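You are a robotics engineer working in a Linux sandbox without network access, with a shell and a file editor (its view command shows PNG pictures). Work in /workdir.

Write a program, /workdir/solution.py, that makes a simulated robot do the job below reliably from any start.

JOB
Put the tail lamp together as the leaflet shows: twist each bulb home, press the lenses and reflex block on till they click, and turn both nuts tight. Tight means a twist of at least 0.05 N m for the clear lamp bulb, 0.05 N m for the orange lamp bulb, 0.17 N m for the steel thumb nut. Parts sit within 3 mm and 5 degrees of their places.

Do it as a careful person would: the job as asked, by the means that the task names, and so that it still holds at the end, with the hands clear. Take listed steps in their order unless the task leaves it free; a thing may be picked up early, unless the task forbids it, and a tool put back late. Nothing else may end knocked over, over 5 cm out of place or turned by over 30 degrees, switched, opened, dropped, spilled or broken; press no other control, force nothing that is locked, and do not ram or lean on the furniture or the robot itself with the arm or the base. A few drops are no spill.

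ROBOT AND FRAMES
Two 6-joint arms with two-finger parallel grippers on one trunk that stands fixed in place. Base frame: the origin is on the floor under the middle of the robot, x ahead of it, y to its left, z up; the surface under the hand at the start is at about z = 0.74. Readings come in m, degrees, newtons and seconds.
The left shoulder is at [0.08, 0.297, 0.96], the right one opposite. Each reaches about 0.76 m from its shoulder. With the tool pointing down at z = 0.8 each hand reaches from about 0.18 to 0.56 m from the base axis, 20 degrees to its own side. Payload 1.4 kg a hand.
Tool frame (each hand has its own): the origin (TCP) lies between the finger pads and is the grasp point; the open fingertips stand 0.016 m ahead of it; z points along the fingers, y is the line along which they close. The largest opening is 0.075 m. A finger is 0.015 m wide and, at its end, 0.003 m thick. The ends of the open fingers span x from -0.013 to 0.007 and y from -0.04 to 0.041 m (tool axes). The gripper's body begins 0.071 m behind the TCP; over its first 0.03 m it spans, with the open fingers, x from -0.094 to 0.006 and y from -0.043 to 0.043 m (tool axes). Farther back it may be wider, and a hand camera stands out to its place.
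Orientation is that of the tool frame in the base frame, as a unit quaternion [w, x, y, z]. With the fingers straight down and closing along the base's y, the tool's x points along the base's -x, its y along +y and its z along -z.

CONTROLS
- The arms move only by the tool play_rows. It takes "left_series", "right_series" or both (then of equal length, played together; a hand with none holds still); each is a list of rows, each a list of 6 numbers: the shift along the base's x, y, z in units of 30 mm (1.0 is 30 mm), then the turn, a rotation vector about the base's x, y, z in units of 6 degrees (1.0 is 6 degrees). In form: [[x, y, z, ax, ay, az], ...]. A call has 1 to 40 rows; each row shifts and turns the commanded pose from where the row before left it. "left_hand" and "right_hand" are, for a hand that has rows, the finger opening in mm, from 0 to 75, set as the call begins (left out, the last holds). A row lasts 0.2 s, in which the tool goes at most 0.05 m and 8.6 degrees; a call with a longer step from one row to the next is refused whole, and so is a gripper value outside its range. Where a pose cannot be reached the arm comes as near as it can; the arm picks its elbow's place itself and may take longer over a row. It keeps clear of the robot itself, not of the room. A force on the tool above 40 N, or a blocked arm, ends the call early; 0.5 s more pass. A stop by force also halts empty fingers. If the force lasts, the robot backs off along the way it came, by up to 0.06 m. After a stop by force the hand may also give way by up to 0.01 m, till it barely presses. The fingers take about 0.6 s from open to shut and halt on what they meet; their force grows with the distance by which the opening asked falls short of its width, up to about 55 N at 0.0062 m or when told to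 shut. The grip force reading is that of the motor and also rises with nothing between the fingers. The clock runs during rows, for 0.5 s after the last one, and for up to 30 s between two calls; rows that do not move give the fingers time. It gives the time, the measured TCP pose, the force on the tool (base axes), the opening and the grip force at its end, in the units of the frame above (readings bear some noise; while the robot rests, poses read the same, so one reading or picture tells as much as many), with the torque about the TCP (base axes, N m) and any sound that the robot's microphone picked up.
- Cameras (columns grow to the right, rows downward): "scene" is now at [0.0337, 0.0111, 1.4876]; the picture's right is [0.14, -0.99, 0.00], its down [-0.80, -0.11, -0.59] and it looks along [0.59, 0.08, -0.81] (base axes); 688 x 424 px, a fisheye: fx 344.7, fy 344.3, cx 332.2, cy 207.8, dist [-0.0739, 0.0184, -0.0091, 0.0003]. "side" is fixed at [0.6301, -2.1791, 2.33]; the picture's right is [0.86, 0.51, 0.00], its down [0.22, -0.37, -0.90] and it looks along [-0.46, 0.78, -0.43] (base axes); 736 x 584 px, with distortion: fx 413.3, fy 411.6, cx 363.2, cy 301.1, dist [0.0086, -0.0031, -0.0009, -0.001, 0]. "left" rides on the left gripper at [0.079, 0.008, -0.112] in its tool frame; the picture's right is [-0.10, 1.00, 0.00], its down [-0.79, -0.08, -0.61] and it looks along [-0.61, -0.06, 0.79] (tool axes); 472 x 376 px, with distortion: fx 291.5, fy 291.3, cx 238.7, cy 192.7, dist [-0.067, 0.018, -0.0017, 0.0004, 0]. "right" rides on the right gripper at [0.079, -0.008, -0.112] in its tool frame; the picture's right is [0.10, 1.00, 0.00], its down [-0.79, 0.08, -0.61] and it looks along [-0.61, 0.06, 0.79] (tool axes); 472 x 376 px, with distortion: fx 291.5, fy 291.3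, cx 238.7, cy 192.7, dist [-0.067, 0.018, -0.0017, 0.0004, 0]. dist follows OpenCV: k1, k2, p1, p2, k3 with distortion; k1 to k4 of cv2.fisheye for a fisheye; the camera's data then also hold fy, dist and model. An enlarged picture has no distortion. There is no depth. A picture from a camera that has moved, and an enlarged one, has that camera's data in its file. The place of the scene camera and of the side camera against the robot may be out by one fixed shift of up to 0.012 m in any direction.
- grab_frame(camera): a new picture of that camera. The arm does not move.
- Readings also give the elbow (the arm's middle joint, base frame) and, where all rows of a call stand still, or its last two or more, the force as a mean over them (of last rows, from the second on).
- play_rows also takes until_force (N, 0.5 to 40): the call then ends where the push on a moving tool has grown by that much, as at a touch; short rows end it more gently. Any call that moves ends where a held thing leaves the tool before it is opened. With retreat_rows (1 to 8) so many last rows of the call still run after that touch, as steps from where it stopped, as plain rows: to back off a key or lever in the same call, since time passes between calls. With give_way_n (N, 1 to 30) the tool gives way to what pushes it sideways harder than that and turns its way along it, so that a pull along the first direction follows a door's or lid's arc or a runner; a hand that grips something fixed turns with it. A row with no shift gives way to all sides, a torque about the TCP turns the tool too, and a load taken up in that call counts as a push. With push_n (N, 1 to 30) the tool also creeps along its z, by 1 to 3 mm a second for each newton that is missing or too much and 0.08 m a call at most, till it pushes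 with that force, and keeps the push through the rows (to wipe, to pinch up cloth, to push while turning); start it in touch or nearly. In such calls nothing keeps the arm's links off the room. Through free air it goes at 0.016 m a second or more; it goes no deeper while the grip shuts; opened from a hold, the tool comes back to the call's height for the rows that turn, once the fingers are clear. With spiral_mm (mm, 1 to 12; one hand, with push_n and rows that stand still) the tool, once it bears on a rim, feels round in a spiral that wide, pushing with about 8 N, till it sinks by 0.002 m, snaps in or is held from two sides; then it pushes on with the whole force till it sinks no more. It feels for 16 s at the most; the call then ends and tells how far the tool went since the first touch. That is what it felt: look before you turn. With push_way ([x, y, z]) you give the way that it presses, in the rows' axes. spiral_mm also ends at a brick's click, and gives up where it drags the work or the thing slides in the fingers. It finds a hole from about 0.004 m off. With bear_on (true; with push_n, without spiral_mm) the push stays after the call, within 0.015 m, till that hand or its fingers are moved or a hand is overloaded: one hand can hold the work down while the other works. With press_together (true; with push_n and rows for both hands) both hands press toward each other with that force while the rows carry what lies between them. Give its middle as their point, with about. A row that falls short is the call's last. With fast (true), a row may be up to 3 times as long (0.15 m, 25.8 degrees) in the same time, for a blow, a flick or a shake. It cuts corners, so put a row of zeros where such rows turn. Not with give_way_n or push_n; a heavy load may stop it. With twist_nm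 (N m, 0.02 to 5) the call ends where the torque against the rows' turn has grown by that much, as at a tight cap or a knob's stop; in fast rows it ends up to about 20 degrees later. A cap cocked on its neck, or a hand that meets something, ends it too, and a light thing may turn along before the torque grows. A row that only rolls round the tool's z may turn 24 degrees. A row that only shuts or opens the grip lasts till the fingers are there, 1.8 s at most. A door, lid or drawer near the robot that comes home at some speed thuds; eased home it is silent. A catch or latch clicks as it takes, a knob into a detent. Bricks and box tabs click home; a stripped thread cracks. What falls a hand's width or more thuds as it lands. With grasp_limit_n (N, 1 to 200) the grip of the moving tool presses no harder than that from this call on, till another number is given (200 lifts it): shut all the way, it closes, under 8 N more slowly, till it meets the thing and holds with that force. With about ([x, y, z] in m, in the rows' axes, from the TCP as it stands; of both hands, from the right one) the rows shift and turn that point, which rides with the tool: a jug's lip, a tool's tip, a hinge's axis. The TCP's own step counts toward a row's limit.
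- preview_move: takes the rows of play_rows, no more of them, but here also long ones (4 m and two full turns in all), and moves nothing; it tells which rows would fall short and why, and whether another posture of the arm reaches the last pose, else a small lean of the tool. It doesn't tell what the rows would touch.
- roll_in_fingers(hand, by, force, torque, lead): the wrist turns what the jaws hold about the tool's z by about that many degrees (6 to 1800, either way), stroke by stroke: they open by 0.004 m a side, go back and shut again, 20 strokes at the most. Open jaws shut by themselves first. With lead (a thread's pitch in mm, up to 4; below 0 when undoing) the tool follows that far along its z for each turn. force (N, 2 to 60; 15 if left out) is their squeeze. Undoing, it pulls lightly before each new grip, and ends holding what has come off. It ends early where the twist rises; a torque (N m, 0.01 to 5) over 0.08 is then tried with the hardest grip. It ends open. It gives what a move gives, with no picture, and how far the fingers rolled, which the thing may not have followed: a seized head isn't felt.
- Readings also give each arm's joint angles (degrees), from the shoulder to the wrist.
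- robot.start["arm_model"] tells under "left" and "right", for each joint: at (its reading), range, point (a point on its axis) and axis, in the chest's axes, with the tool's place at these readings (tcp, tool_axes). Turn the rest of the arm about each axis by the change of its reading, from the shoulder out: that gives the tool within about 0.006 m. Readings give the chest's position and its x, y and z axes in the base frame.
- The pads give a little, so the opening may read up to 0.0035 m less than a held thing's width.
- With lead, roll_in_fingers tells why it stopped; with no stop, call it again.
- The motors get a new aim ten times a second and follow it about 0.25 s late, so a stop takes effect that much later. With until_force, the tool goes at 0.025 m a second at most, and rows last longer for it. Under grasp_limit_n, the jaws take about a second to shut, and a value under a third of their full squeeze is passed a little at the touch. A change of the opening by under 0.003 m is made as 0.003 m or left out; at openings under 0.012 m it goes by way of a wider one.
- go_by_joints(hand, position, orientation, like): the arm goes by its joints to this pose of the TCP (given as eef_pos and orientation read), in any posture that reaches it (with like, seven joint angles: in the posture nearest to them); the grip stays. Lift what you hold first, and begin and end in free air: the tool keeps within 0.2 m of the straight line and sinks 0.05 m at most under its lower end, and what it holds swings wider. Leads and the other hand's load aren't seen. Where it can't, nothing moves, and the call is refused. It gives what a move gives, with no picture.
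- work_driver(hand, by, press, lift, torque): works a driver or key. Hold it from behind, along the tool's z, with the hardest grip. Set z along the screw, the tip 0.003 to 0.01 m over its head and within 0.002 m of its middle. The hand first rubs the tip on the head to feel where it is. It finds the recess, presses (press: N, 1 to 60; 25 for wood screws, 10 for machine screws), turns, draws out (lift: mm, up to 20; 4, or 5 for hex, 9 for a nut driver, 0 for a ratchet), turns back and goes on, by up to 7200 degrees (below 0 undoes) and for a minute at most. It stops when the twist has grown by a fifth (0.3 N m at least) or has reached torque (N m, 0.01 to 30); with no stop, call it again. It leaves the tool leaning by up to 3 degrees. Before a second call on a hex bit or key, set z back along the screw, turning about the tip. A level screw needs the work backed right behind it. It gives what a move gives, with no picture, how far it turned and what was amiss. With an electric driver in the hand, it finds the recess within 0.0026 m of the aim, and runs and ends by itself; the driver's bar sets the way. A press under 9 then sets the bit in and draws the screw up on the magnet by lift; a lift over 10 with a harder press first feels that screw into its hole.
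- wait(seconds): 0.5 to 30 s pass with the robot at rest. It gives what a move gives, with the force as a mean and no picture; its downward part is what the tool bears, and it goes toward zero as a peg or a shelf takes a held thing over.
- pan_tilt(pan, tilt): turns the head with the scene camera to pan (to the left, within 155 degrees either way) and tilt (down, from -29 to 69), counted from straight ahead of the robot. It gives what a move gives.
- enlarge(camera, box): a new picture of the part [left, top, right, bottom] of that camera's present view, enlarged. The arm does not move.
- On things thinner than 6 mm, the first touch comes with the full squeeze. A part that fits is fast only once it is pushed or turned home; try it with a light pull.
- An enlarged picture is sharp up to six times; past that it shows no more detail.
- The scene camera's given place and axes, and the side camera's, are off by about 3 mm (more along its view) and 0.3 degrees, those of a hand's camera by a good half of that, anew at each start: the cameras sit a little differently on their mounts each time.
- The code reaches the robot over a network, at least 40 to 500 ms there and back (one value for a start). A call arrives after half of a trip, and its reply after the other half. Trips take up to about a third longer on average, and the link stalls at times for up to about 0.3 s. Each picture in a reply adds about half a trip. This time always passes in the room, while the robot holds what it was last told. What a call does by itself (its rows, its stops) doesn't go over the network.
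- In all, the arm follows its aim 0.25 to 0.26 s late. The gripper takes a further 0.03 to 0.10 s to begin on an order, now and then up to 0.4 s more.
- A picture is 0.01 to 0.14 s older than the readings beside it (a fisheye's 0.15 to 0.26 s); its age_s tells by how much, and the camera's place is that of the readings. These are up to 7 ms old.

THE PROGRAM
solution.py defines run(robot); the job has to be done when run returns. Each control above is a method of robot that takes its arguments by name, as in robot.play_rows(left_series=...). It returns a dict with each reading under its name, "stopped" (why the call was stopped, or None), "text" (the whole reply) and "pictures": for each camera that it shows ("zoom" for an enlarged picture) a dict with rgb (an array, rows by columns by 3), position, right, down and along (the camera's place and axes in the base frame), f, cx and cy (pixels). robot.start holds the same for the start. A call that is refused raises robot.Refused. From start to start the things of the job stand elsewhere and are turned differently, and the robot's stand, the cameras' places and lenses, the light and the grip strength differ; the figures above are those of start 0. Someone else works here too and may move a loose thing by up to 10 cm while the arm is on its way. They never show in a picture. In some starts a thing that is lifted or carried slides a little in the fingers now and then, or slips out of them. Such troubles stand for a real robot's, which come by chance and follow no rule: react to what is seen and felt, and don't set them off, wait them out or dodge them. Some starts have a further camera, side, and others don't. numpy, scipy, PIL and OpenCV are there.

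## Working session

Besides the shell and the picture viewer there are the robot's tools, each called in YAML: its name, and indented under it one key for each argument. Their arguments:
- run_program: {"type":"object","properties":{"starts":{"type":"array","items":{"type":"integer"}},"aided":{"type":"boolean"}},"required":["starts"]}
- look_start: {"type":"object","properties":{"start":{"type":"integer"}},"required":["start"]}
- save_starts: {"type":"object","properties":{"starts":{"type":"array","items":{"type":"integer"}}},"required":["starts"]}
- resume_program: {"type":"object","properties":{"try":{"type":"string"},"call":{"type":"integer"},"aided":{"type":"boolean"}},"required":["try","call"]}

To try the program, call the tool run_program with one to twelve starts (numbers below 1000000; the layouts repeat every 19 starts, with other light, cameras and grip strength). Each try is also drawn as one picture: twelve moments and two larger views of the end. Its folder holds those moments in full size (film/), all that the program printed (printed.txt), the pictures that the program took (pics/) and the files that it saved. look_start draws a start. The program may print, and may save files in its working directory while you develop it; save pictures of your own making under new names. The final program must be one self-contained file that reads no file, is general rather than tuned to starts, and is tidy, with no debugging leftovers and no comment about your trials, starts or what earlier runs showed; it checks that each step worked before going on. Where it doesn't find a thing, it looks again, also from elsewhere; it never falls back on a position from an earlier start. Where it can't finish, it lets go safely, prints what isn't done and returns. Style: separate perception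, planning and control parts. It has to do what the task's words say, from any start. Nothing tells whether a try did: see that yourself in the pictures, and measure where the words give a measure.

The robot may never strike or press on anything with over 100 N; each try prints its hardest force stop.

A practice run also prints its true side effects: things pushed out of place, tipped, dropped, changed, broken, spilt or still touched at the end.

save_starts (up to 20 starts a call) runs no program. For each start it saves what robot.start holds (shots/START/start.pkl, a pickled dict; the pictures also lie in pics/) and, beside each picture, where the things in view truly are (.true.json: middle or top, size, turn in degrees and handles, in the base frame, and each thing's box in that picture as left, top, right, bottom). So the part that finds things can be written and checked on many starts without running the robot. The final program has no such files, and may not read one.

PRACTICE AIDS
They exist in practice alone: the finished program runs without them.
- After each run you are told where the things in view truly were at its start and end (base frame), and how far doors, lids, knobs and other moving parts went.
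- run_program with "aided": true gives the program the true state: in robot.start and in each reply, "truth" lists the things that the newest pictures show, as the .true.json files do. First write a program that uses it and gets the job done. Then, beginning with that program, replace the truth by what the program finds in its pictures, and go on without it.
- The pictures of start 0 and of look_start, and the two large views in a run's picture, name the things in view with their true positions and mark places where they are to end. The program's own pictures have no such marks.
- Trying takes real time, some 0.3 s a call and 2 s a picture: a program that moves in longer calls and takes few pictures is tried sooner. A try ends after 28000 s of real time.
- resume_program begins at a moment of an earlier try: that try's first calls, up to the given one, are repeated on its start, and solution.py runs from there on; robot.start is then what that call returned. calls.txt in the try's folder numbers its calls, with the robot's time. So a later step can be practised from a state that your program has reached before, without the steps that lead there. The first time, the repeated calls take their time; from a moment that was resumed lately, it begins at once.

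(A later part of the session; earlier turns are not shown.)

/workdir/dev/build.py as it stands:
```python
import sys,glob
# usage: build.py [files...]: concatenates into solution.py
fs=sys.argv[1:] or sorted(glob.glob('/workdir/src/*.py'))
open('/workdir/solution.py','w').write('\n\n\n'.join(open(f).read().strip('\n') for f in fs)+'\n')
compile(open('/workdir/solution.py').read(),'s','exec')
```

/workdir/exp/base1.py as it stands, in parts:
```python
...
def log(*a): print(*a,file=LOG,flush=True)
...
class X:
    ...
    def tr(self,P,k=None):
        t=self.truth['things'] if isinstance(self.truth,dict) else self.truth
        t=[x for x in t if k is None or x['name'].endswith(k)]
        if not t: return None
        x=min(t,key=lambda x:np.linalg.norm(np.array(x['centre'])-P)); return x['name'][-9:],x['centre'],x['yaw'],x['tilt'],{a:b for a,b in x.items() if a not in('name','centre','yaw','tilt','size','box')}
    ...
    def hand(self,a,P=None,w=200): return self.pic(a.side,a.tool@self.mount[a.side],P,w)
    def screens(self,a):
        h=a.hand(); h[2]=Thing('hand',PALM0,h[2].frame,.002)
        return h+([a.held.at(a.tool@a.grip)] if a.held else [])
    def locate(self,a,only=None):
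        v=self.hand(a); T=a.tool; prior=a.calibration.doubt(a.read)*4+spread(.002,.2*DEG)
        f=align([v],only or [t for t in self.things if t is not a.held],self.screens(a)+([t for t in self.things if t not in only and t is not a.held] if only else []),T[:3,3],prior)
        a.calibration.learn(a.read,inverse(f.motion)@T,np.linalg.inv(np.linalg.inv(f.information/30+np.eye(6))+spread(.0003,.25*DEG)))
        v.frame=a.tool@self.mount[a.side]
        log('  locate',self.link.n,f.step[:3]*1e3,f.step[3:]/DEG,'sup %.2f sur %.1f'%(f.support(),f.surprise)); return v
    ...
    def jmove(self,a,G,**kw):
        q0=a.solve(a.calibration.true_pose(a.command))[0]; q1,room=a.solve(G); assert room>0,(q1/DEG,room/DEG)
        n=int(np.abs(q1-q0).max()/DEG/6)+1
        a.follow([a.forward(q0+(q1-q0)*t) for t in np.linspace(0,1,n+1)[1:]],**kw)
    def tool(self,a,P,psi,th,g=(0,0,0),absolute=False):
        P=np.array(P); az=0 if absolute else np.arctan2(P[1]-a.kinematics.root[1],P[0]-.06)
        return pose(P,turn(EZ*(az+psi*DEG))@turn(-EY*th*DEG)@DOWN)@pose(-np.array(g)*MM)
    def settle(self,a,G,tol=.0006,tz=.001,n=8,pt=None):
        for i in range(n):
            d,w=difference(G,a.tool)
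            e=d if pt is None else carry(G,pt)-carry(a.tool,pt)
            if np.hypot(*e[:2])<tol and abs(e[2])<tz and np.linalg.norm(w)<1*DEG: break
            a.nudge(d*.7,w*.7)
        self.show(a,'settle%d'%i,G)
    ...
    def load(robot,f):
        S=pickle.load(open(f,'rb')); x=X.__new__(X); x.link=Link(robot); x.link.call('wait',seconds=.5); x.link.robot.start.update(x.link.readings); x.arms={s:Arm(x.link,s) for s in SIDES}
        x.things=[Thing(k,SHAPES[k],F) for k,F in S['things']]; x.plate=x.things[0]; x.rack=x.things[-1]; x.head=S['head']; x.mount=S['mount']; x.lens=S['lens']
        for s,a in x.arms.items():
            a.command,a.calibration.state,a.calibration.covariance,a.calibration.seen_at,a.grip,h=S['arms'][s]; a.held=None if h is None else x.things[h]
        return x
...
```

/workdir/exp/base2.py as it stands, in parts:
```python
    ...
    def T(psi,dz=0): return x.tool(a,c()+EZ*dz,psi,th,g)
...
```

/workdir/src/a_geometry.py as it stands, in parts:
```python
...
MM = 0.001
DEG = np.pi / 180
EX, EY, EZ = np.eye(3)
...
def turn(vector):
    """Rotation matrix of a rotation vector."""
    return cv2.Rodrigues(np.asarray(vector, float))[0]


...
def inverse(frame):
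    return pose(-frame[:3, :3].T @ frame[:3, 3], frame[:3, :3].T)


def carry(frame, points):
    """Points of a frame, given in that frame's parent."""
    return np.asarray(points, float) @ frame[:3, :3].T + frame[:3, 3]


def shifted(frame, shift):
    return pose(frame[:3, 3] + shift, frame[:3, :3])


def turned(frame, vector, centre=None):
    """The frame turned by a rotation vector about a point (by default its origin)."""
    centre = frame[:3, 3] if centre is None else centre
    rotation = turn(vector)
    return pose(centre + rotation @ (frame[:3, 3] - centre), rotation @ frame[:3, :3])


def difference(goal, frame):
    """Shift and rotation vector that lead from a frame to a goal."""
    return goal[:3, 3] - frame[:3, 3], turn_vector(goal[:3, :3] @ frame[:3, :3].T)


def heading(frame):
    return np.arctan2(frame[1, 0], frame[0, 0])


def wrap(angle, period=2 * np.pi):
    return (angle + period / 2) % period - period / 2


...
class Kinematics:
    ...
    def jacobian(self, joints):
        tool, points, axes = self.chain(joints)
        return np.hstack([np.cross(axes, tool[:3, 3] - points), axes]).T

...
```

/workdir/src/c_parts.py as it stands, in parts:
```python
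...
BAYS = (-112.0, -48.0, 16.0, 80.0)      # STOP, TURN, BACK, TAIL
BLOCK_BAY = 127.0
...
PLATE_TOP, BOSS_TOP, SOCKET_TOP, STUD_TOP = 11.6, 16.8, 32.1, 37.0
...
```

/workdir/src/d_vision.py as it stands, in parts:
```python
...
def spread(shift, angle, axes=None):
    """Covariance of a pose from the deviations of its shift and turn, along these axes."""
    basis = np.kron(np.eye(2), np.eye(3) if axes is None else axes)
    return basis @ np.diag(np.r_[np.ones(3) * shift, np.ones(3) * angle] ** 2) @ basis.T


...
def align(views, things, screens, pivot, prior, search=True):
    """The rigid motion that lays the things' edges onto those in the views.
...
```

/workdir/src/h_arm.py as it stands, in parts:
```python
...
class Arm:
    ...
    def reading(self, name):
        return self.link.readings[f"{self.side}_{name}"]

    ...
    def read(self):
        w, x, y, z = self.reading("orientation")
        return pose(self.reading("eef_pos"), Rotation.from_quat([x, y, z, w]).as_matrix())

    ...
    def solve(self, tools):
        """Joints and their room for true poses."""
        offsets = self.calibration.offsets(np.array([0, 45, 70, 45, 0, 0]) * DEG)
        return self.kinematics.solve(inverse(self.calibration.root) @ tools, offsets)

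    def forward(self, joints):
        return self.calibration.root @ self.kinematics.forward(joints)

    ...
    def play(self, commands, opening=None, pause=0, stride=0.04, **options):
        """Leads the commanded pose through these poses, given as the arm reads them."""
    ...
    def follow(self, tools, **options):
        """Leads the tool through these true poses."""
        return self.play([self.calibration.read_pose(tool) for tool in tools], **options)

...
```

```bash
cd /workdir && d=$(ls -d runs/018*); echo $d; grep -v 'locate' $d/log.txt | sed 's/cmd.*F \[/F [/; s/lamp bulb//; s/foot_top_z//' | cut -c1-320; grep locate $d/log.txt | head -4
```

```text
runs/018_start37
choice 20.32021686590806 [396.4 168.1 746.5] 0 40 [-12.   21.8 148.4 -25.7 -19.9  25.5] [-14.4  57.7  77.4  47.2 -39.9 -86.4]
settle1 13 18.6 d [ 0.2 -0.6  0.8] [-0.2 -0.2 -0.1] F [-0.3, -0.1, 0.7] [0.03, 0.0, -0.02] op 44.8 0.0
settle1 15 20.9 d [ 0.2 -0.4  0.8] [-0.1 -0.  -0. ] F [-1.5, 0.0, 6.1] [0.07, 0.06, 0.05] op 44.8 0.0
grip 16 23.9 d [ 0.3 -0.7  1. ] [-0.2 -0.1 -0. ] F [0.3, 0.9, 0.6] [0.0, 0.01, 0.01] op 24.0 16.4
lift 17 25.1 d [-1.3  0.3 37.6] [-0.   0.3  0.1] F [0.5, -0.9, -2.5] [-0.02, -0.01, 0.01] op 24.0 16.4
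  inhand 18 [ 3.   0.8 -0.4] [-0.6 -0.7 -1.2] sup 0.92 ('', [0.379, 0.187, 0.787], -121.0, 80, {'': [0.766, 0.808]})
  inhand 25 [-0.1  0.2 -0.1] [-0.5 -0.3 -0. ] sup 0.92 ('', [0.46, 0.049, 0.811], 39.0, 1, {'': [0.787, 0.835]})
hover [-1.5 -0.2  4.8]
hover [ 1.  -0.3  2.8]
hover [ 0.4 -0.2  2.8]
  inhand 34 [0.  0.1 0.1] [-0.2 -0.  -0. ] sup 0.89 ('', [0.457, 0.048, 0.789], 39.0, 1, {'': [0.765, 0.813]})
peck [-0.4 -0.2 -8. ] [-2.2, -0.4, 1.1]
SAVED 34
down 35 40.9 d [3.2 0.7 2.9] [0.2 1.1 0.3] F [-5.4, 1.2, 1.6] [-0.03, 0.17, -0.01] op 24.0 16.1
  inhand 36 [ 0.  0. -0.] [-0.2  0.3  0. ] sup 0.89 ('', [0.458, 0.048, 0.784], 40.0, 0, {'': [0.76, 0.808]})
down 37 42.1 d [ 3.  -0.5  2.6] [0.1 1.  0.3] F [-2.3, 0.4, 3.5] [0.16, 0.02, -0.01] op 24.0 16.2
  inhand 38 [ 0. -0. -0.] [0.  0.1 0. ] sup 0.90 ('', [0.458, 0.048, 0.784], 39.0, 0, {'': [0.76, 0.808]})
down 39 43.3 d [ 3.  -0.9  2.4] [-0.5  1.1  0.3] F [-3.0, 1.7, 4.0] [0.05, -0.02, 0.03] op 24.0 16.1
  inhand 40 [ 0.  -0.1 -0. ] [0.8 0.1 0. ] sup 0.88 ('', [0.458, 0.048, 0.784], 39.0, 0, {'': [0.76, 0.808]})
down 41 44.6 d [ 2.7 -0.8  1.8] [-1.6  1.5  0.3] F [-3.7, 2.8, 5.9] [0.14, -0.03, 0.05] op 24.0 16.1
  inhand 42 [-0.1 -0.2 -0.1] [ 1.  -0.4 -0. ] sup 0.88 ('', [0.458, 0.048, 0.784], 38.0, 0, {'': [0.76, 0.808]})
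('', [0.458, 0.048, 0.784], 38.0, 0, {'': [0.76, 0.808]})
SAVED 52
gripped 56 60.3 d [-1.5 -2.2 -3.1] [-0.1 -0.  -0.3] F [-9.6, 5.2, -0.8] [-0.11, -0.03, -0.01] op 23.6 14.2
turned 30 57 62.5 d [-0.5 -1.3 -3.4] [-0.5  0.   0.5] F [-3.1, 0.9, 0.5] [0.03, -0.05, 0.02] op 23.6 14.4
62.5 ('', [0.458, 0.049, 0.784], 25.0, 0, {'': [0.76, 0.807]}) ([0.463, -0.063, 0.758], -87.0)
turned 15 59 64.8 d [-0.5 -0.5 -3.7] [-0.5  0.2  0.7] F [-2.3, 0.1, -0.2] [0.08, 0.07, 0.0] op 23.6 14.3
64.8 ('', [0.458, 0.049, 0.783], 10.0, 0, {'': [0.759, 0.807]}) ([0.463, -0.063, 0.758], -87.0)
turned 0 61 67.0 d [-0.3 -0.2 -4. ] [-0.4  0.4  0.4] F [-2.1, 1.2, -0.6] [0.0, 0.06, 0.0] op 23.6 15.0
67.0 ('', [0.458, 0.049, 0.783], -5.0, 0, {'': [0.759, 0.807]}) ([0.463, -0.063, 0.758], -87.0)
turned -15 63 69.3 d [ 0.  -0.1 -4.7] [-0.3  0.3  0.6] F [2.5, -1.6, 1.0] [-0.05, 0.02, 0.06] op 23.6 14.7
69.3 ('', [0.458, 0.049, 0.783], -20.0, 0, {'': [0.759, 0.806]}) ([0.463, -0.063, 0.758], -87.0)
turned -30 65 71.5 d [ 0.1  0.2 -4.9] [-0.4  0.5  1.2] F [-0.2, -0.7, -0.5] [0.1, 0.0, 0.07] op 23.2 13.9
71.5 ('', [0.458, 0.049, 0.782], -33.0, 0, {'': [0.758, 0.806]}) ([0.463, -0.063, 0.758], -87.0)
   !! 67 stopped in row 3 (left hand): the torque grew by the amount asked; the commanded pose is now the measured one {'stopped in row 3 (left hand)': 'the torque grew by the amount asked; the commanded pose is now the measured one'}
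turned -45 67 72.8 d [-1.5  0.5 -5.8] [-0.1  0.4  7.9] F [-9.9, 7.8, -0.1] [-0.08, 0.0, 0.08] op 23.2 13.7
72.8 ('', [0.458, 0.049, 0.783], -28.0, 0, {'': [0.759, 0.806]}) ([0.463, -0.063, 0.759], -87.0)
   !! 69 stopped in row 4 (left hand): the torque grew by the amount asked; the commanded pose is now the measured one {'stopped in row 4 (left hand)': 'the torque grew by the amount asked; the commanded pose is now the measured one'}
turned -60 69 74.9 d [ 0.  -0.6 -6. ] [-0.3 -0.1  2. ] F [-8.0, 6.0, -0.7] [-0.12, 0.02, -0.09] op 23.2 12.4
74.9 ('', [0.458, 0.049, 0.782], -32.0, 0, {'': [0.758, 0.806]}) ([0.463, -0.063, 0.758], -87.0)
   !! 71 stopped in row 2 (left hand): the torque grew by the amount asked; the commanded pose is now the measured one {'stopped in row 2 (left hand)': 'the torque grew by the amount asked; the commanded pose is now the measured one'}
turned -75 71 76.1 d [ 0.4 -1.  -5.9] [-0.5 -0.  15.6] F [-4.9, 4.2, 0.2] [-0.01, -0.01, -0.04] op 23.2 13.9
76.1 ('', [0.458, 0.049, 0.782], -29.0, 0, {'': [0.759, 0.806]}) ([0.463, -0.063, 0.758], -87.0)
  locate 10 [-1.3 -1.2 -2. ] [-2.8  0.8  0.9] sup 0.92 sur 1.0
  locate 12 [ 0.6  2.1 -1. ] [0.  0.2 0.2] sup 0.91 sur 0.9
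  locate 21 [-7.3 -4.1  1.8] [-0.1 -0.1 -0.1] sup 0.97 sur 2.5
  locate 22 [0.1 0.2 0.4] [-0.  0.  0.] sup 0.97 sur 0.2
```

```bash
cd /workdir && cat >> exp/base2.py <<'E'
def curve(x,a,c,kind,steps):
    h0=heading(a.read)
    for s in steps:
        if s=='open': a.play([],opening=a.opening+.008,pause=3)
        elif isinstance(s,tuple): a.play([],opening=0,pause=5,grasp_limit_n=s[0])
        else:
            n=int(abs(s)/8)+1; p=carry(a.read@inverse(a.tool),c); a.play([turned(a.command,-EZ*s*DEG*(k+1)/n,p) for k in range(n)],pause=4)
        x.hand(a,c); t=x.tr(c,kind); r=x.link.readings
        log(s,'read %.1f lag %.1f'%(wrap(h0-heading(a.read))/DEG,difference(a.read,a.command)[1][2]/DEG),'Tz',a.reading('wrist_torque')[2],'op %.1f'%(a.opening*1e3),a.reading('gripper_force'),t[1:4],x.tr(c,'plate')[1:3])
    log([k for k in r if k not in x.link.robot.start])
E
cat > exp/e10.py <<'E'
def run(robot):
    x=X.load(robot,'/workdir/runs/018_start37/state52.pkl'); L=x.arms['left']; L.held=None
    c=carry(x.plate.frame,[BAYS[0]*MM,0,.054]); x.locate(L,[x.plate]); x.settle(L,x.tool(L,c,45,0,(0,0,2)))
    curve(x,L,c,'bulb',[(35,),50,4,4,3,3,2,2,2,2,2,2,'open',(35,),-2,-2,-2,-2,-2,10,3,3,3,3,'open',(200,),3,3,3,'open'])
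E
python3 dev/build.py src/[abcd]_*.py src/h_arm.py exp/base1.py exp/base2.py exp/e10.py
```

```text
(no output)
```

resume_program:
  try: "018_start37"
  call: 52
  aided: true

```text
start 37: the program ran to its end; ended at 116 s after 64 calls; force stops 0; side effects: none; picture: runs/019_start37/film.png
truly, at the start (base frame, m): lamp back plate middle [0.464, -0.064, 0.758], turned -87.0 degrees; lamp reflector middle [0.33, 0.133, 0.751], turned -11.0 degrees; lamp reflector middle [0.334, 0.271, 0.751], turned 128.0 degrees; lamp reflector middle [0.486, 0.407, 0.751], turned 43.0 degrees; lamp reflector middle [0.685, 0.329, 0.751], turned 26.0 degrees; lamp rim middle [0.578, -0.037, 0.746], turned -93.0 degrees; clear lamp bulb middle [0.379, 0.184, 0.751], turned -123.0 degrees; orange lamp bulb middle [0.317, 0.064, 0.751], turned -175.0 degrees; clear lamp bulb middle [0.485, 0.216, 0.751], turned -106.0 degrees; clear lamp bulb middle [0.618, 0.262, 0.751], turned 50.0 degrees; red lens middle [0.582, -0.301, 0.769], turned -17.0 degrees; orange lens middle [0.402, -0.338, 0.769], turned 26.0 degrees; red lens middle [0.579, -0.407, 0.769], turned -64.0 degrees; red reflex block middle [0.358, -0.192, 0.753], turned 65.0 degrees; steel thumb nut middle [0.628, 0.191, 0.748], turned 153.0 degrees; steel thumb nut middle [0.539, 0.277, 0.748], turned -69.0 degrees
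truly, at the end (base frame, m): lamp back plate middle [0.467, -0.059, 0.758], turned -90.0 degrees; lamp reflector middle [0.33, 0.133, 0.751], turned -11.0 degrees; lamp reflector middle [0.334, 0.271, 0.751], turned 128.0 degrees; lamp reflector middle [0.486, 0.407, 0.751], turned 43.0 degrees; lamp reflector middle [0.685, 0.329, 0.751], turned 26.0 degrees; lamp rim middle [0.578, -0.037, 0.746], turned -93.0 degrees; clear lamp bulb middle [0.467, 0.053, 0.782], turned -36.0 degrees; orange lamp bulb middle [0.317, 0.064, 0.751], turned -175.0 degrees; clear lamp bulb middle [0.485, 0.216, 0.751], turned -106.0 degrees; clear lamp bulb middle [0.618, 0.262, 0.751], turned 50.0 degrees; red lens middle [0.582, -0.301, 0.769], turned -17.0 degrees; orange lens middle [0.402, -0.338, 0.769], turned 26.0 degrees; clear lens middle [0.513, -0.505, 0.769], turned -179.0 degrees; red lens middle [0.579, -0.407, 0.769], turned -64.0 degrees; red reflex block middle [0.358, -0.192, 0.753], turned 65.0 degrees; steel thumb nut middle [0.628, 0.191, 0.748], turned 153.0 degrees
```

```bash
cd /workdir && d=$(ls -d runs/019*); echo $d; grep -v 'locate' $d/log.txt | cut -c1-320
```

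```text
runs/019_start37
settle2 4 59.4 d [-0.5  0.2 -0.9] [ 0.1 -0.  -0. ] cmd [-0.3  1.1 -1.9] F [3.8, -1.9, -1.4] [-0.03, 0.07, 0.0] op 40.0 0.0
(35,) read 0.1 lag -0.1 Tz 0.05 op 23.2 32.0 ([0.458, 0.051, 0.784], 40.0, 0) ([0.463, -0.061, 0.758], -87.0)
50 read 49.7 lag 0.3 Tz 0.07 op 23.2 33.2 ([0.461, 0.052, 0.783], -9.0, 0) ([0.465, -0.06, 0.759], -88.0)
4 read 53.5 lag 0.6 Tz 0.02 op 23.2 33.0 ([0.463, 0.053, 0.783], -12.0, 0) ([0.466, -0.059, 0.758], -88.0)
4 read 57.5 lag 0.6 Tz 0.01 op 23.2 33.3 ([0.463, 0.053, 0.783], -16.0, 0) ([0.467, -0.059, 0.758], -88.0)
3 read 60.3 lag 0.7 Tz 0.02 op 23.2 33.3 ([0.463, 0.053, 0.783], -19.0, 0) ([0.467, -0.059, 0.758], -88.0)
3 read 63.3 lag 0.7 Tz 0.02 op 23.2 32.8 ([0.464, 0.053, 0.783], -22.0, 0) ([0.467, -0.059, 0.758], -88.0)
2 read 65.4 lag 0.7 Tz 0.04 op 23.2 32.2 ([0.464, 0.053, 0.783], -23.0, 0) ([0.467, -0.059, 0.758], -88.0)
2 read 67.3 lag 0.7 Tz 0.05 op 23.2 32.4 ([0.464, 0.053, 0.782], -26.0, 0) ([0.467, -0.059, 0.758], -88.0)
2 read 69.1 lag 0.9 Tz 0.07 op 23.2 32.3 ([0.464, 0.053, 0.782], -27.0, 0) ([0.467, -0.059, 0.758], -89.0)
2 read 71.3 lag 0.7 Tz 0.08 op 23.2 31.6 ([0.465, 0.053, 0.782], -30.0, 0) ([0.468, -0.059, 0.758], -89.0)
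2 read 73.0 lag 1.0 Tz 0.12 op 23.2 32.5 ([0.465, 0.053, 0.782], -31.0, 0) ([0.468, -0.059, 0.758], -89.0)
2 read 75.3 lag 0.7 Tz 0.08 op 23.2 31.9 ([0.465, 0.053, 0.782], -33.0, 0) ([0.468, -0.059, 0.758], -89.0)
open read 75.6 lag 0.5 Tz 0.01 op 31.2 0.1 ([0.465, 0.053, 0.782], -33.0, 0) ([0.468, -0.059, 0.758], -89.0)
(35,) read 75.8 lag 0.2 Tz 0.06 op 23.2 32.4 ([0.465, 0.053, 0.782], -33.0, 0) ([0.468, -0.059, 0.758], -89.0)
-2 read 74.9 lag -0.8 Tz -0.05 op 23.2 32.2 ([0.465, 0.053, 0.782], -33.0, 0) ([0.468, -0.059, 0.758], -89.0)
-2 read 72.9 lag -0.8 Tz -0.06 op 23.2 32.4 ([0.465, 0.053, 0.782], -31.0, 0) ([0.468, -0.059, 0.759], -89.0)
-2 read 70.8 lag -0.8 Tz 0.0 op 23.2 33.3 ([0.465, 0.053, 0.783], -29.0, 0) ([0.468, -0.059, 0.759], -89.0)
-2 read 68.9 lag -0.9 Tz -0.09 op 23.2 32.2 ([0.465, 0.053, 0.782], -27.0, 0) ([0.468, -0.059, 0.759], -89.0)
-2 read 66.7 lag -0.7 Tz -0.01 op 23.2 31.8 ([0.465, 0.053, 0.783], -25.0, 0) ([0.467, -0.059, 0.758], -89.0)
10 read 75.1 lag 0.9 Tz 0.11 op 23.2 31.6 ([0.465, 0.053, 0.782], -33.0, 0) ([0.467, -0.059, 0.758], -89.0)
3 read 77.4 lag 1.6 Tz 0.12 op 23.2 31.4 ([0.465, 0.053, 0.782], -34.0, 0) ([0.467, -0.059, 0.758], -89.0)
3 read 80.0 lag 2.0 Tz 0.28 op 23.2 32.0 ([0.466, 0.053, 0.782], -35.0, 0) ([0.468, -0.059, 0.759], -89.0)
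3 read 82.7 lag 2.3 Tz 0.27 op 23.2 31.4 ([0.466, 0.053, 0.782], -35.0, 0) ([0.468, -0.059, 0.758], -89.0)
3 read 84.8 lag 3.3 Tz 0.35 op 23.2 31.6 ([0.467, 0.053, 0.782], -35.0, 0) ([0.469, -0.059, 0.758], -89.0)
open read 86.8 lag 1.3 Tz 0.13 op 31.2 0.0 ([0.467, 0.053, 0.782], -35.0, 0) ([0.469, -0.059, 0.758], -89.0)
(200,) read 87.2 lag 0.9 Tz 0.19 op 23.2 54.7 ([0.467, 0.053, 0.782], -35.0, 0) ([0.469, -0.059, 0.759], -89.0)
3 read 87.9 lag 3.1 Tz 0.34 op 23.2 55.6 ([0.466, 0.053, 0.782], -35.0, 0) ([0.468, -0.059, 0.759], -89.0)
3 read 90.1 lag 3.9 Tz 0.46 op 23.2 54.7 ([0.467, 0.053, 0.782], -36.0, 0) ([0.467, -0.059, 0.758], -90.0)
3 read 93.4 lag 3.7 Tz 0.44 op 23.6 54.3 ([0.467, 0.053, 0.782], -36.0, 0) ([0.467, -0.059, 0.758], -90.0)
open read 95.7 lag 1.3 Tz 0.07 op 31.6 0.1 ([0.467, 0.053, 0.782], -36.0, 0) ([0.467, -0.059, 0.758], -90.0)
['0.94 times; it has an f, cx and cy of its own', '2.33 times; it has an f, cx and cy of its own', '2.31 times; it has an f, cx and cy of its own']
```

```bash
cd /workdir && cat > exp/e12.py <<'E'
KP=np.array([80,80,80,10,10,10.])
def run(robot):
    x=X(robot); a=x.arms['right']; K=a.kinematics
    c=carry(x.plate.frame,[BLOCK_BAY*MM,0,BOSS_TOP*MM])
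    for th in (30,42):
        G=x.tool(a,c,0,th,(3,0,16)); x.jmove(a,shifted(G,EZ*.12),opening=.012); x.locate(a); a.follow([shifted(G,EZ*.03)]); x.locate(a); a.follow([shifted(G,-EZ*.005)],stride=.01,pause=2)
        B=turn(-EZ*K.solve(a.read)[0][0]); log('q',K.solve(a.read)[0]/DEG)
        def rep(tag):
            q=K.solve(a.read)[0]; F=np.r_[a.reading('ft_force'),a.reading('wrist_torque')]
            f=align([x.hand(a)],[x.plate],x.screens(a)+x.things[1:],a.tool[:3,3],spread(.005,1*DEG)); T=inverse(f.motion)@a.tool
            log(tag,'F',B@F[:3],'dq',(K.solve(a.command)[0]-q)/DEG,'tau',-K.jacobian(q).T@F,'read',B@difference(a.tool,G)[0]*1e3,'true',B@difference(T,G)[0]*1e3,B@difference(T,G)[1]/DEG)
        rep('touch')
        for F in (6,12,18,24,28,32,20,8,0):
            q=K.solve(a.read)[0]; c0=K.solve(a.command)[0]; c1=q+K.jacobian(q)[:3].T@[0,0,-F]/KP
            a.play([K.forward(c0+(c1-c0)*t) for t in (.25,.5,.75,1)],pause=3); rep('F%d'%F)
        a.follow([shifted(G,EZ*.02)]); a.follow([G],stride=.01)
        for i in range(2): a.play([],pause=15,push_n=28,push_way=[0,0,-1]); a.command=a.read; rep('push_n'); log(x.link.readings['right_mean force'])
        a.follow([shifted(G,EZ*.1)],stride=.02); rep('up')
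E
python3 dev/build.py src/[abcd]_*.py src/h_arm.py exp/base1.py exp/base2.py exp/e12.py
```

```text
(no output)
```

run_program:
  starts: [0]
  aided: true

```text
start 0: the program ran to its end; ended at 110 s after 71 calls; force stops 2, the hardest at 42 N; side effects: none; picture: runs/020_start0/film.png
truly, at the start (base frame, m): lamp back plate middle [0.54, 0.065, 0.758], turned -90.0 degrees; lamp reflector middle [0.374, 0.387, 0.751], turned -94.0 degrees; lamp reflector middle [0.382, 0.281, 0.751], turned 2.0 degrees; lamp reflector middle [0.58, 0.351, 0.751], turned 130.0 degrees; lamp reflector middle [0.343, 0.119, 0.751], turned -39.0 degrees; lamp rim middle [0.659, 0.056, 0.746], turned -82.0 degrees; clear lamp bulb middle [0.438, -0.174, 0.751], turned -147.0 degrees; orange lamp bulb middle [0.38, 0.033, 0.751], turned -90.0 degrees; clear lamp bulb middle [0.69, 0.289, 0.751], turned 56.0 degrees; clear lamp bulb middle [0.452, 0.425, 0.751], turned 146.0 degrees; red lens middle [0.418, -0.258, 0.769], turned 64.0 degrees; orange lens middle [0.538, -0.288, 0.769], turned 67.0 degrees; clear lens middle [0.522, -0.169, 0.769], turned 79.0 degrees; red lens middle [0.648, -0.198, 0.769], turned -168.0 degrees; red reflex block middle [0.389, -0.07, 0.753], turned -144.0 degrees; steel thumb nut middle [0.512, 0.292, 0.748], turned -28.0 degrees
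truly, at the end (base frame, m): lamp back plate middle [0.54, 0.065, 0.758], turned -90.0 degrees; lamp reflector middle [0.374, 0.387, 0.751], turned -94.0 degrees; lamp reflector middle [0.382, 0.281, 0.751], turned 2.0 degrees; lamp reflector middle [0.58, 0.351, 0.751], turned 130.0 degrees; lamp reflector middle [0.343, 0.119, 0.751], turned -39.0 degrees; lamp rim middle [0.659, 0.056, 0.746], turned -82.0 degrees; clear lamp bulb middle [0.438, -0.174, 0.751], turned -147.0 degrees; orange lamp bulb middle [0.38, 0.033, 0.751], turned -90.0 degrees; clear lamp bulb middle [0.69, 0.289, 0.751], turned 56.0 degrees; clear lamp bulb middle [0.452, 0.425, 0.751], turned 146.0 degrees; red lens middle [0.418, -0.258, 0.769], turned 64.0 degrees; orange lens middle [0.538, -0.288, 0.769], turned 67.0 degrees; clear lens middle [0.522, -0.169, 0.769], turned 79.0 degrees; red lens middle [0.648, -0.198, 0.769], turned -168.0 degrees; red reflex block middle [0.389, -0.07, 0.753], turned -144.0 degrees; steel thumb nut middle [0.512, 0.292, 0.748], turned -28.0 degrees
```

```bash
cd /workdir && d=$(ls -d runs/020*); echo $d; grep -v 'locate' $d/log.txt | cut -c1-260
```

```text
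runs/020_start0
q [25.6 50.1 83.  15.2  2.7 -0.7]
touch F [-2.2 -0.6  2.8] dq [-0.1  1.2 -0.2 -0.6  0.5 -0. ] tau [ 0.3  1.   0.1 -0.3  0.1  0.1] read [ 0.6 -0.   4. ] true [ 1.3 -0.4  3.6] [-0.6 -0.8 -0. ]
F6 F [0.6 0.6 5.5] dq [-0.1  2.2  1.2  3.1 -0.1 -0.1] tau [-0.3  3.   2.   0.7 -0.1 -0. ] read [-0.2  0.3  3.2] true [ 1.3 -0.5  3.6] [-0.5 -0.8  0. ]
F12 F [ 0.5 -0.  12.6] dq [-0.1  4.   3.   5.6 -0.5 -0.1] tau [-0.   6.5  4.1  1.2 -0.1  0. ] read [-0.9  1.7  1.2] true [ 1.4 -0.5  3.5] [-0.5 -0.7 -0.2]
F18 F [ 0.6 -1.1 18.8] dq [-0.1  6.4  4.   8.4 -0.5 -0.2] tau [0.5 9.7 6.  1.8 0.  0. ] read [-3.4  2.2 -1. ] true [ 1.3 -0.4  3.5] [-0.6 -0.7 -0.2]
F24 F [-0.5  0.7 22.5] dq [-0.   8.3  5.4 10.8 -0.5 -0.2] tau [-0.3 11.3  6.6  1.8 -0.3 -0.1] read [-6.3  1.4 -4.2] true [ 1.4 -0.2  3.5] [-0.9 -0.4 -0.4]
F28 F [ 2.   0.4 26.1] dq [-0.1  9.5  5.9 13.  -0.7 -0.2] tau [-0.2 13.6  8.5  2.6 -0.2 -0.1] read [-8.6  1.9 -9.9] true [ 1.4 -0.3  3.5] [-1.  -0.3 -0.4]
F32 F [ 0.6  0.7 31.6] dq [-0.1 11.3  6.7 14.4 -0.8 -0.2] tau [-0.3 16.1  9.6  2.7 -0.3 -0.1] read [ -9.2   2.5 -11.6] true [ -6.1   5.8 -16.8] [-1.8  0.4 -0.2]
F20 F [-1.5 -0.2 21.8] dq [-0.1  8.   4.6  8.9 -0.3 -0.2] tau [ 0.  10.7  6.   1.4 -0.1 -0. ] read [-4.2  2.9 -2.7] true [ 1.4 -0.2  3.5] [-1.1 -0.4 -0.4]
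F8 F [1.1 0.2 9.3] dq [ 0.1  3.3  1.9  4.1 -0.1 -0.1] tau [-0.1  4.9  3.2  1.  -0.1 -0.1] read [-0.4  1.9  2.4] true [ 1.4 -0.2  3.6] [-1.2 -0.5 -0.5]
F0 F [-2.9 -0.5  0. ] dq [-0.1  0.1  0.3 -0.4  0.2 -0.1] tau [ 0.3 -0.5 -1.  -0.6  0.1 -0. ] read [0.5 2.7 4.9] true [ 1.1 -0.1  3.7] [-1.4 -0.3 -0.5]
push_n F [-16.2   0.4  26.5] dq [0. 0. 0. 0. 0. 0.] tau [-0.4 10.3  2.1 -1.7 -0.3 -0. ] read [3.  1.6 0.1] true [3.3 1.2 3.5] [-0.4 -0.6  0. ]
[-11.06, -5.27, 18.64]
push_n F [-19.   -0.   29.2] dq [0. 0. 0. 0. 0. 0.] tau [-0.2 11.2  2.1 -2.1 -0.2 -0. ] read [ 3.1  1.6 -0.4] true [3.3 1.2 3.4] [-0.4 -0.6  0. ]
[-17.27, -8.58, 29.02]
up F [ 0.4  0.8 -1.9] dq [ 0.1 -5.1 -8.  12.5  0.   0.1] tau [-0.4 -0.9 -0.5 -0.1 -0.1 -0.1] read [-4.2 -1.1 28.1] true [-4.2 -0.3 25.8] [-0.3  0.2 -0.1]
   !! 42 stopped in row 3 (right hand): the force on the tool passed its limit at 42 N (the readings are from after the stop); the commanded pose is now the measured one {'stops so far': '1, the hardest at 42 N', 'stopped in row 3 (right hand)': 'the force on 
   !! 44 None {'stops so far': '1, the hardest at 42 N'}
q [ 25.6  44.4 100.8  -9.2   3.2  -0.7]
touch F [-2.4  0.1  3.5] dq [ 0.1  1.1 -0.1 -0.4 -0.1  0.2] tau [-0.1  1.3  0.2 -0.  -0.  -0. ] read [ 1.5 -0.9  3.3] true [ 1.8 -1.1  4.5] [ 0.  -0.3  0.1]
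   !! 46 None {'stops so far': '1, the hardest at 42 N'}
F6 F [-0.6  0.6  6.2] dq [ 0.1  2.   1.9  3.7 -0.  -0.1] tau [-0.3  3.   1.7  0.6 -0.1 -0. ] read [ 0.6 -2.3  1.9] true [ 1.9 -1.   4.6] [-0.2  0.  -0.1]
   !! 48 None {'stops so far': '1, the hardest at 42 N'}
F12 F [-0.2  0.4 11.2] dq [-0.   4.2  2.8  8.6 -0.2 -0. ] tau [-0.2  5.8  3.7  1.6 -0.1 -0. ] read [-1.6 -2.9 -0.7] true [ 1.8 -1.   4.6] [-0.3 -0.1 -0.1]
   !! 50 None {'stops so far': '1, the hardest at 42 N'}
F18 F [-1.9  0.  18.1] dq [-0.1  6.3  4.5 12.7 -0.4 -0.1] tau [-0.1  9.   5.2  2.1 -0.2 -0. ] read [-3.  -2.2 -2.7] true [ 2.  -1.   4.5] [-0.3  0.2 -0.1]
   !! 52 None {'stops so far': '1, the hardest at 42 N'}
F24 F [-0.2  0.7 22.5] dq [ 0.1  8.2  5.4 17.  -0.8 -0.1] tau [-0.3 11.3  7.   2.8 -0.2 -0.1] read [-6.9 -2.7 -8.2] true [ 2.3 -1.   4.2] [ 0.1  1.5 -0.1]
   !! 54 None {'stops so far': '1, the hardest at 42 N'}
F28 F [ 0.5  1.7 26.5] dq [-0.   9.5  6.5 19.5 -0.8 -0.1] tau [-0.8 13.5  8.5  3.5 -0.4 -0.1] read [ -8.6  -2.7 -12.1] true [ -5.5  -7.8 -17.8] [0.8 1.2 1.3]
   !! 56 stopped in row 7 (right hand): the arm was blocked (hand on something outside); the commanded pose is now the measured one {'stops so far': '2, the hardest at 42 N', 'stopped in row 7 (right hand)': 'the arm was blocked (hand on something outside); th
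F32 F [-5.2 -1.1  1.1] dq [0. 0. 0. 0. 0. 0.] tau [ 0.6 -0.3 -1.4 -0.8  0.2  0. ] read [10.4 -1.8  9.6] true [ 2.8 -0.9  4.6] [-0.4  0.2 -0.1]
   !! 58 None {'stops so far': '2, the hardest at 42 N'}
F20 F [-5.1 -0.2 27.7] dq [-0.   5.3  6.7  9.9 -0.5  0.1] tau [ 0.1 12.9  6.7  2.2 -0.2 -0. ] read [ -6.2  -2.2 -11.3] true [ 5.3 -2.  -9.6] [1.1 3.  0.6]
   !! 60 None {'stops so far': '2, the hardest at 42 N'}
F8 F [-6.  -0.1 19.8] dq [ 0.   3.4  3.5  3.9 -0.2 -0.1] tau [-0.   8.9  4.   1.1 -0.2 -0. ] read [ 1.1 -2.4 -0.7] true [ 3.9 -1.   4.4] [-0.1  3.5 -0. ]
   !! 62 None {'stops so far': '2, the hardest at 42 N'}
F0 F [-2.2  0.2  7.3] dq [-0.2  0.2  0.7 -0.9  0.2 -0.1] tau [-0.1  3.2  1.4  0.3 -0.1 -0. ] read [ 2.7 -1.3  2.8] true [ 4.  -1.   4.5] [-0.2  4.  -0. ]
   !! 64 None {'stops so far': '2, the hardest at 42 N'}
   !! 65 None {'stops so far': '2, the hardest at 42 N'}
   !! 66 None {'stops so far': '2, the hardest at 42 N'}
push_n F [-20.2  -1.9  28.4] dq [0. 0. 0. 0. 0. 0.] tau [ 0.7 10.1  1.  -1.2 -0.1  0. ] read [-8.2 -0.5 -0.4] true [-7.2 -0.7  4.4] [0.1 3.6 0. ]
[-16.83, -9.03, 25.61]
   !! 68 stopped in row 8 (right hand): the force on the tool passed its limit at 40 N (the readings are from after the stop); the commanded pose is now the measured one {'stops so far': '3, the hardest at 42 N', 'stopped in row 8 (right hand)': 'the force on 
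push_n F [0.8 0.4 1.3] dq [0. 0. 0. 0. 0. 0.] tau [-0.2  0.6  0.5  0.2 -0.   0. ] read [-9.1 -0.9  4.3] true [-8.8 -0.8  4.9] [-0.1  4.4  0. ]
[-18.95, -10.02, 29.16]
   !! 70 None {'stops so far': '3, the hardest at 42 N'}
up F [ 0.9  0.1 -1.6] dq [-0.  -0.9 -1.4  2.5  0.2  0. ] tau [-0.1 -0.7 -0.2  0.  -0.   0. ] read [ 0.1 -0.5 89.4] true [-0.3  0.5 89. ] [-0.1 -0.6  0. ]
```

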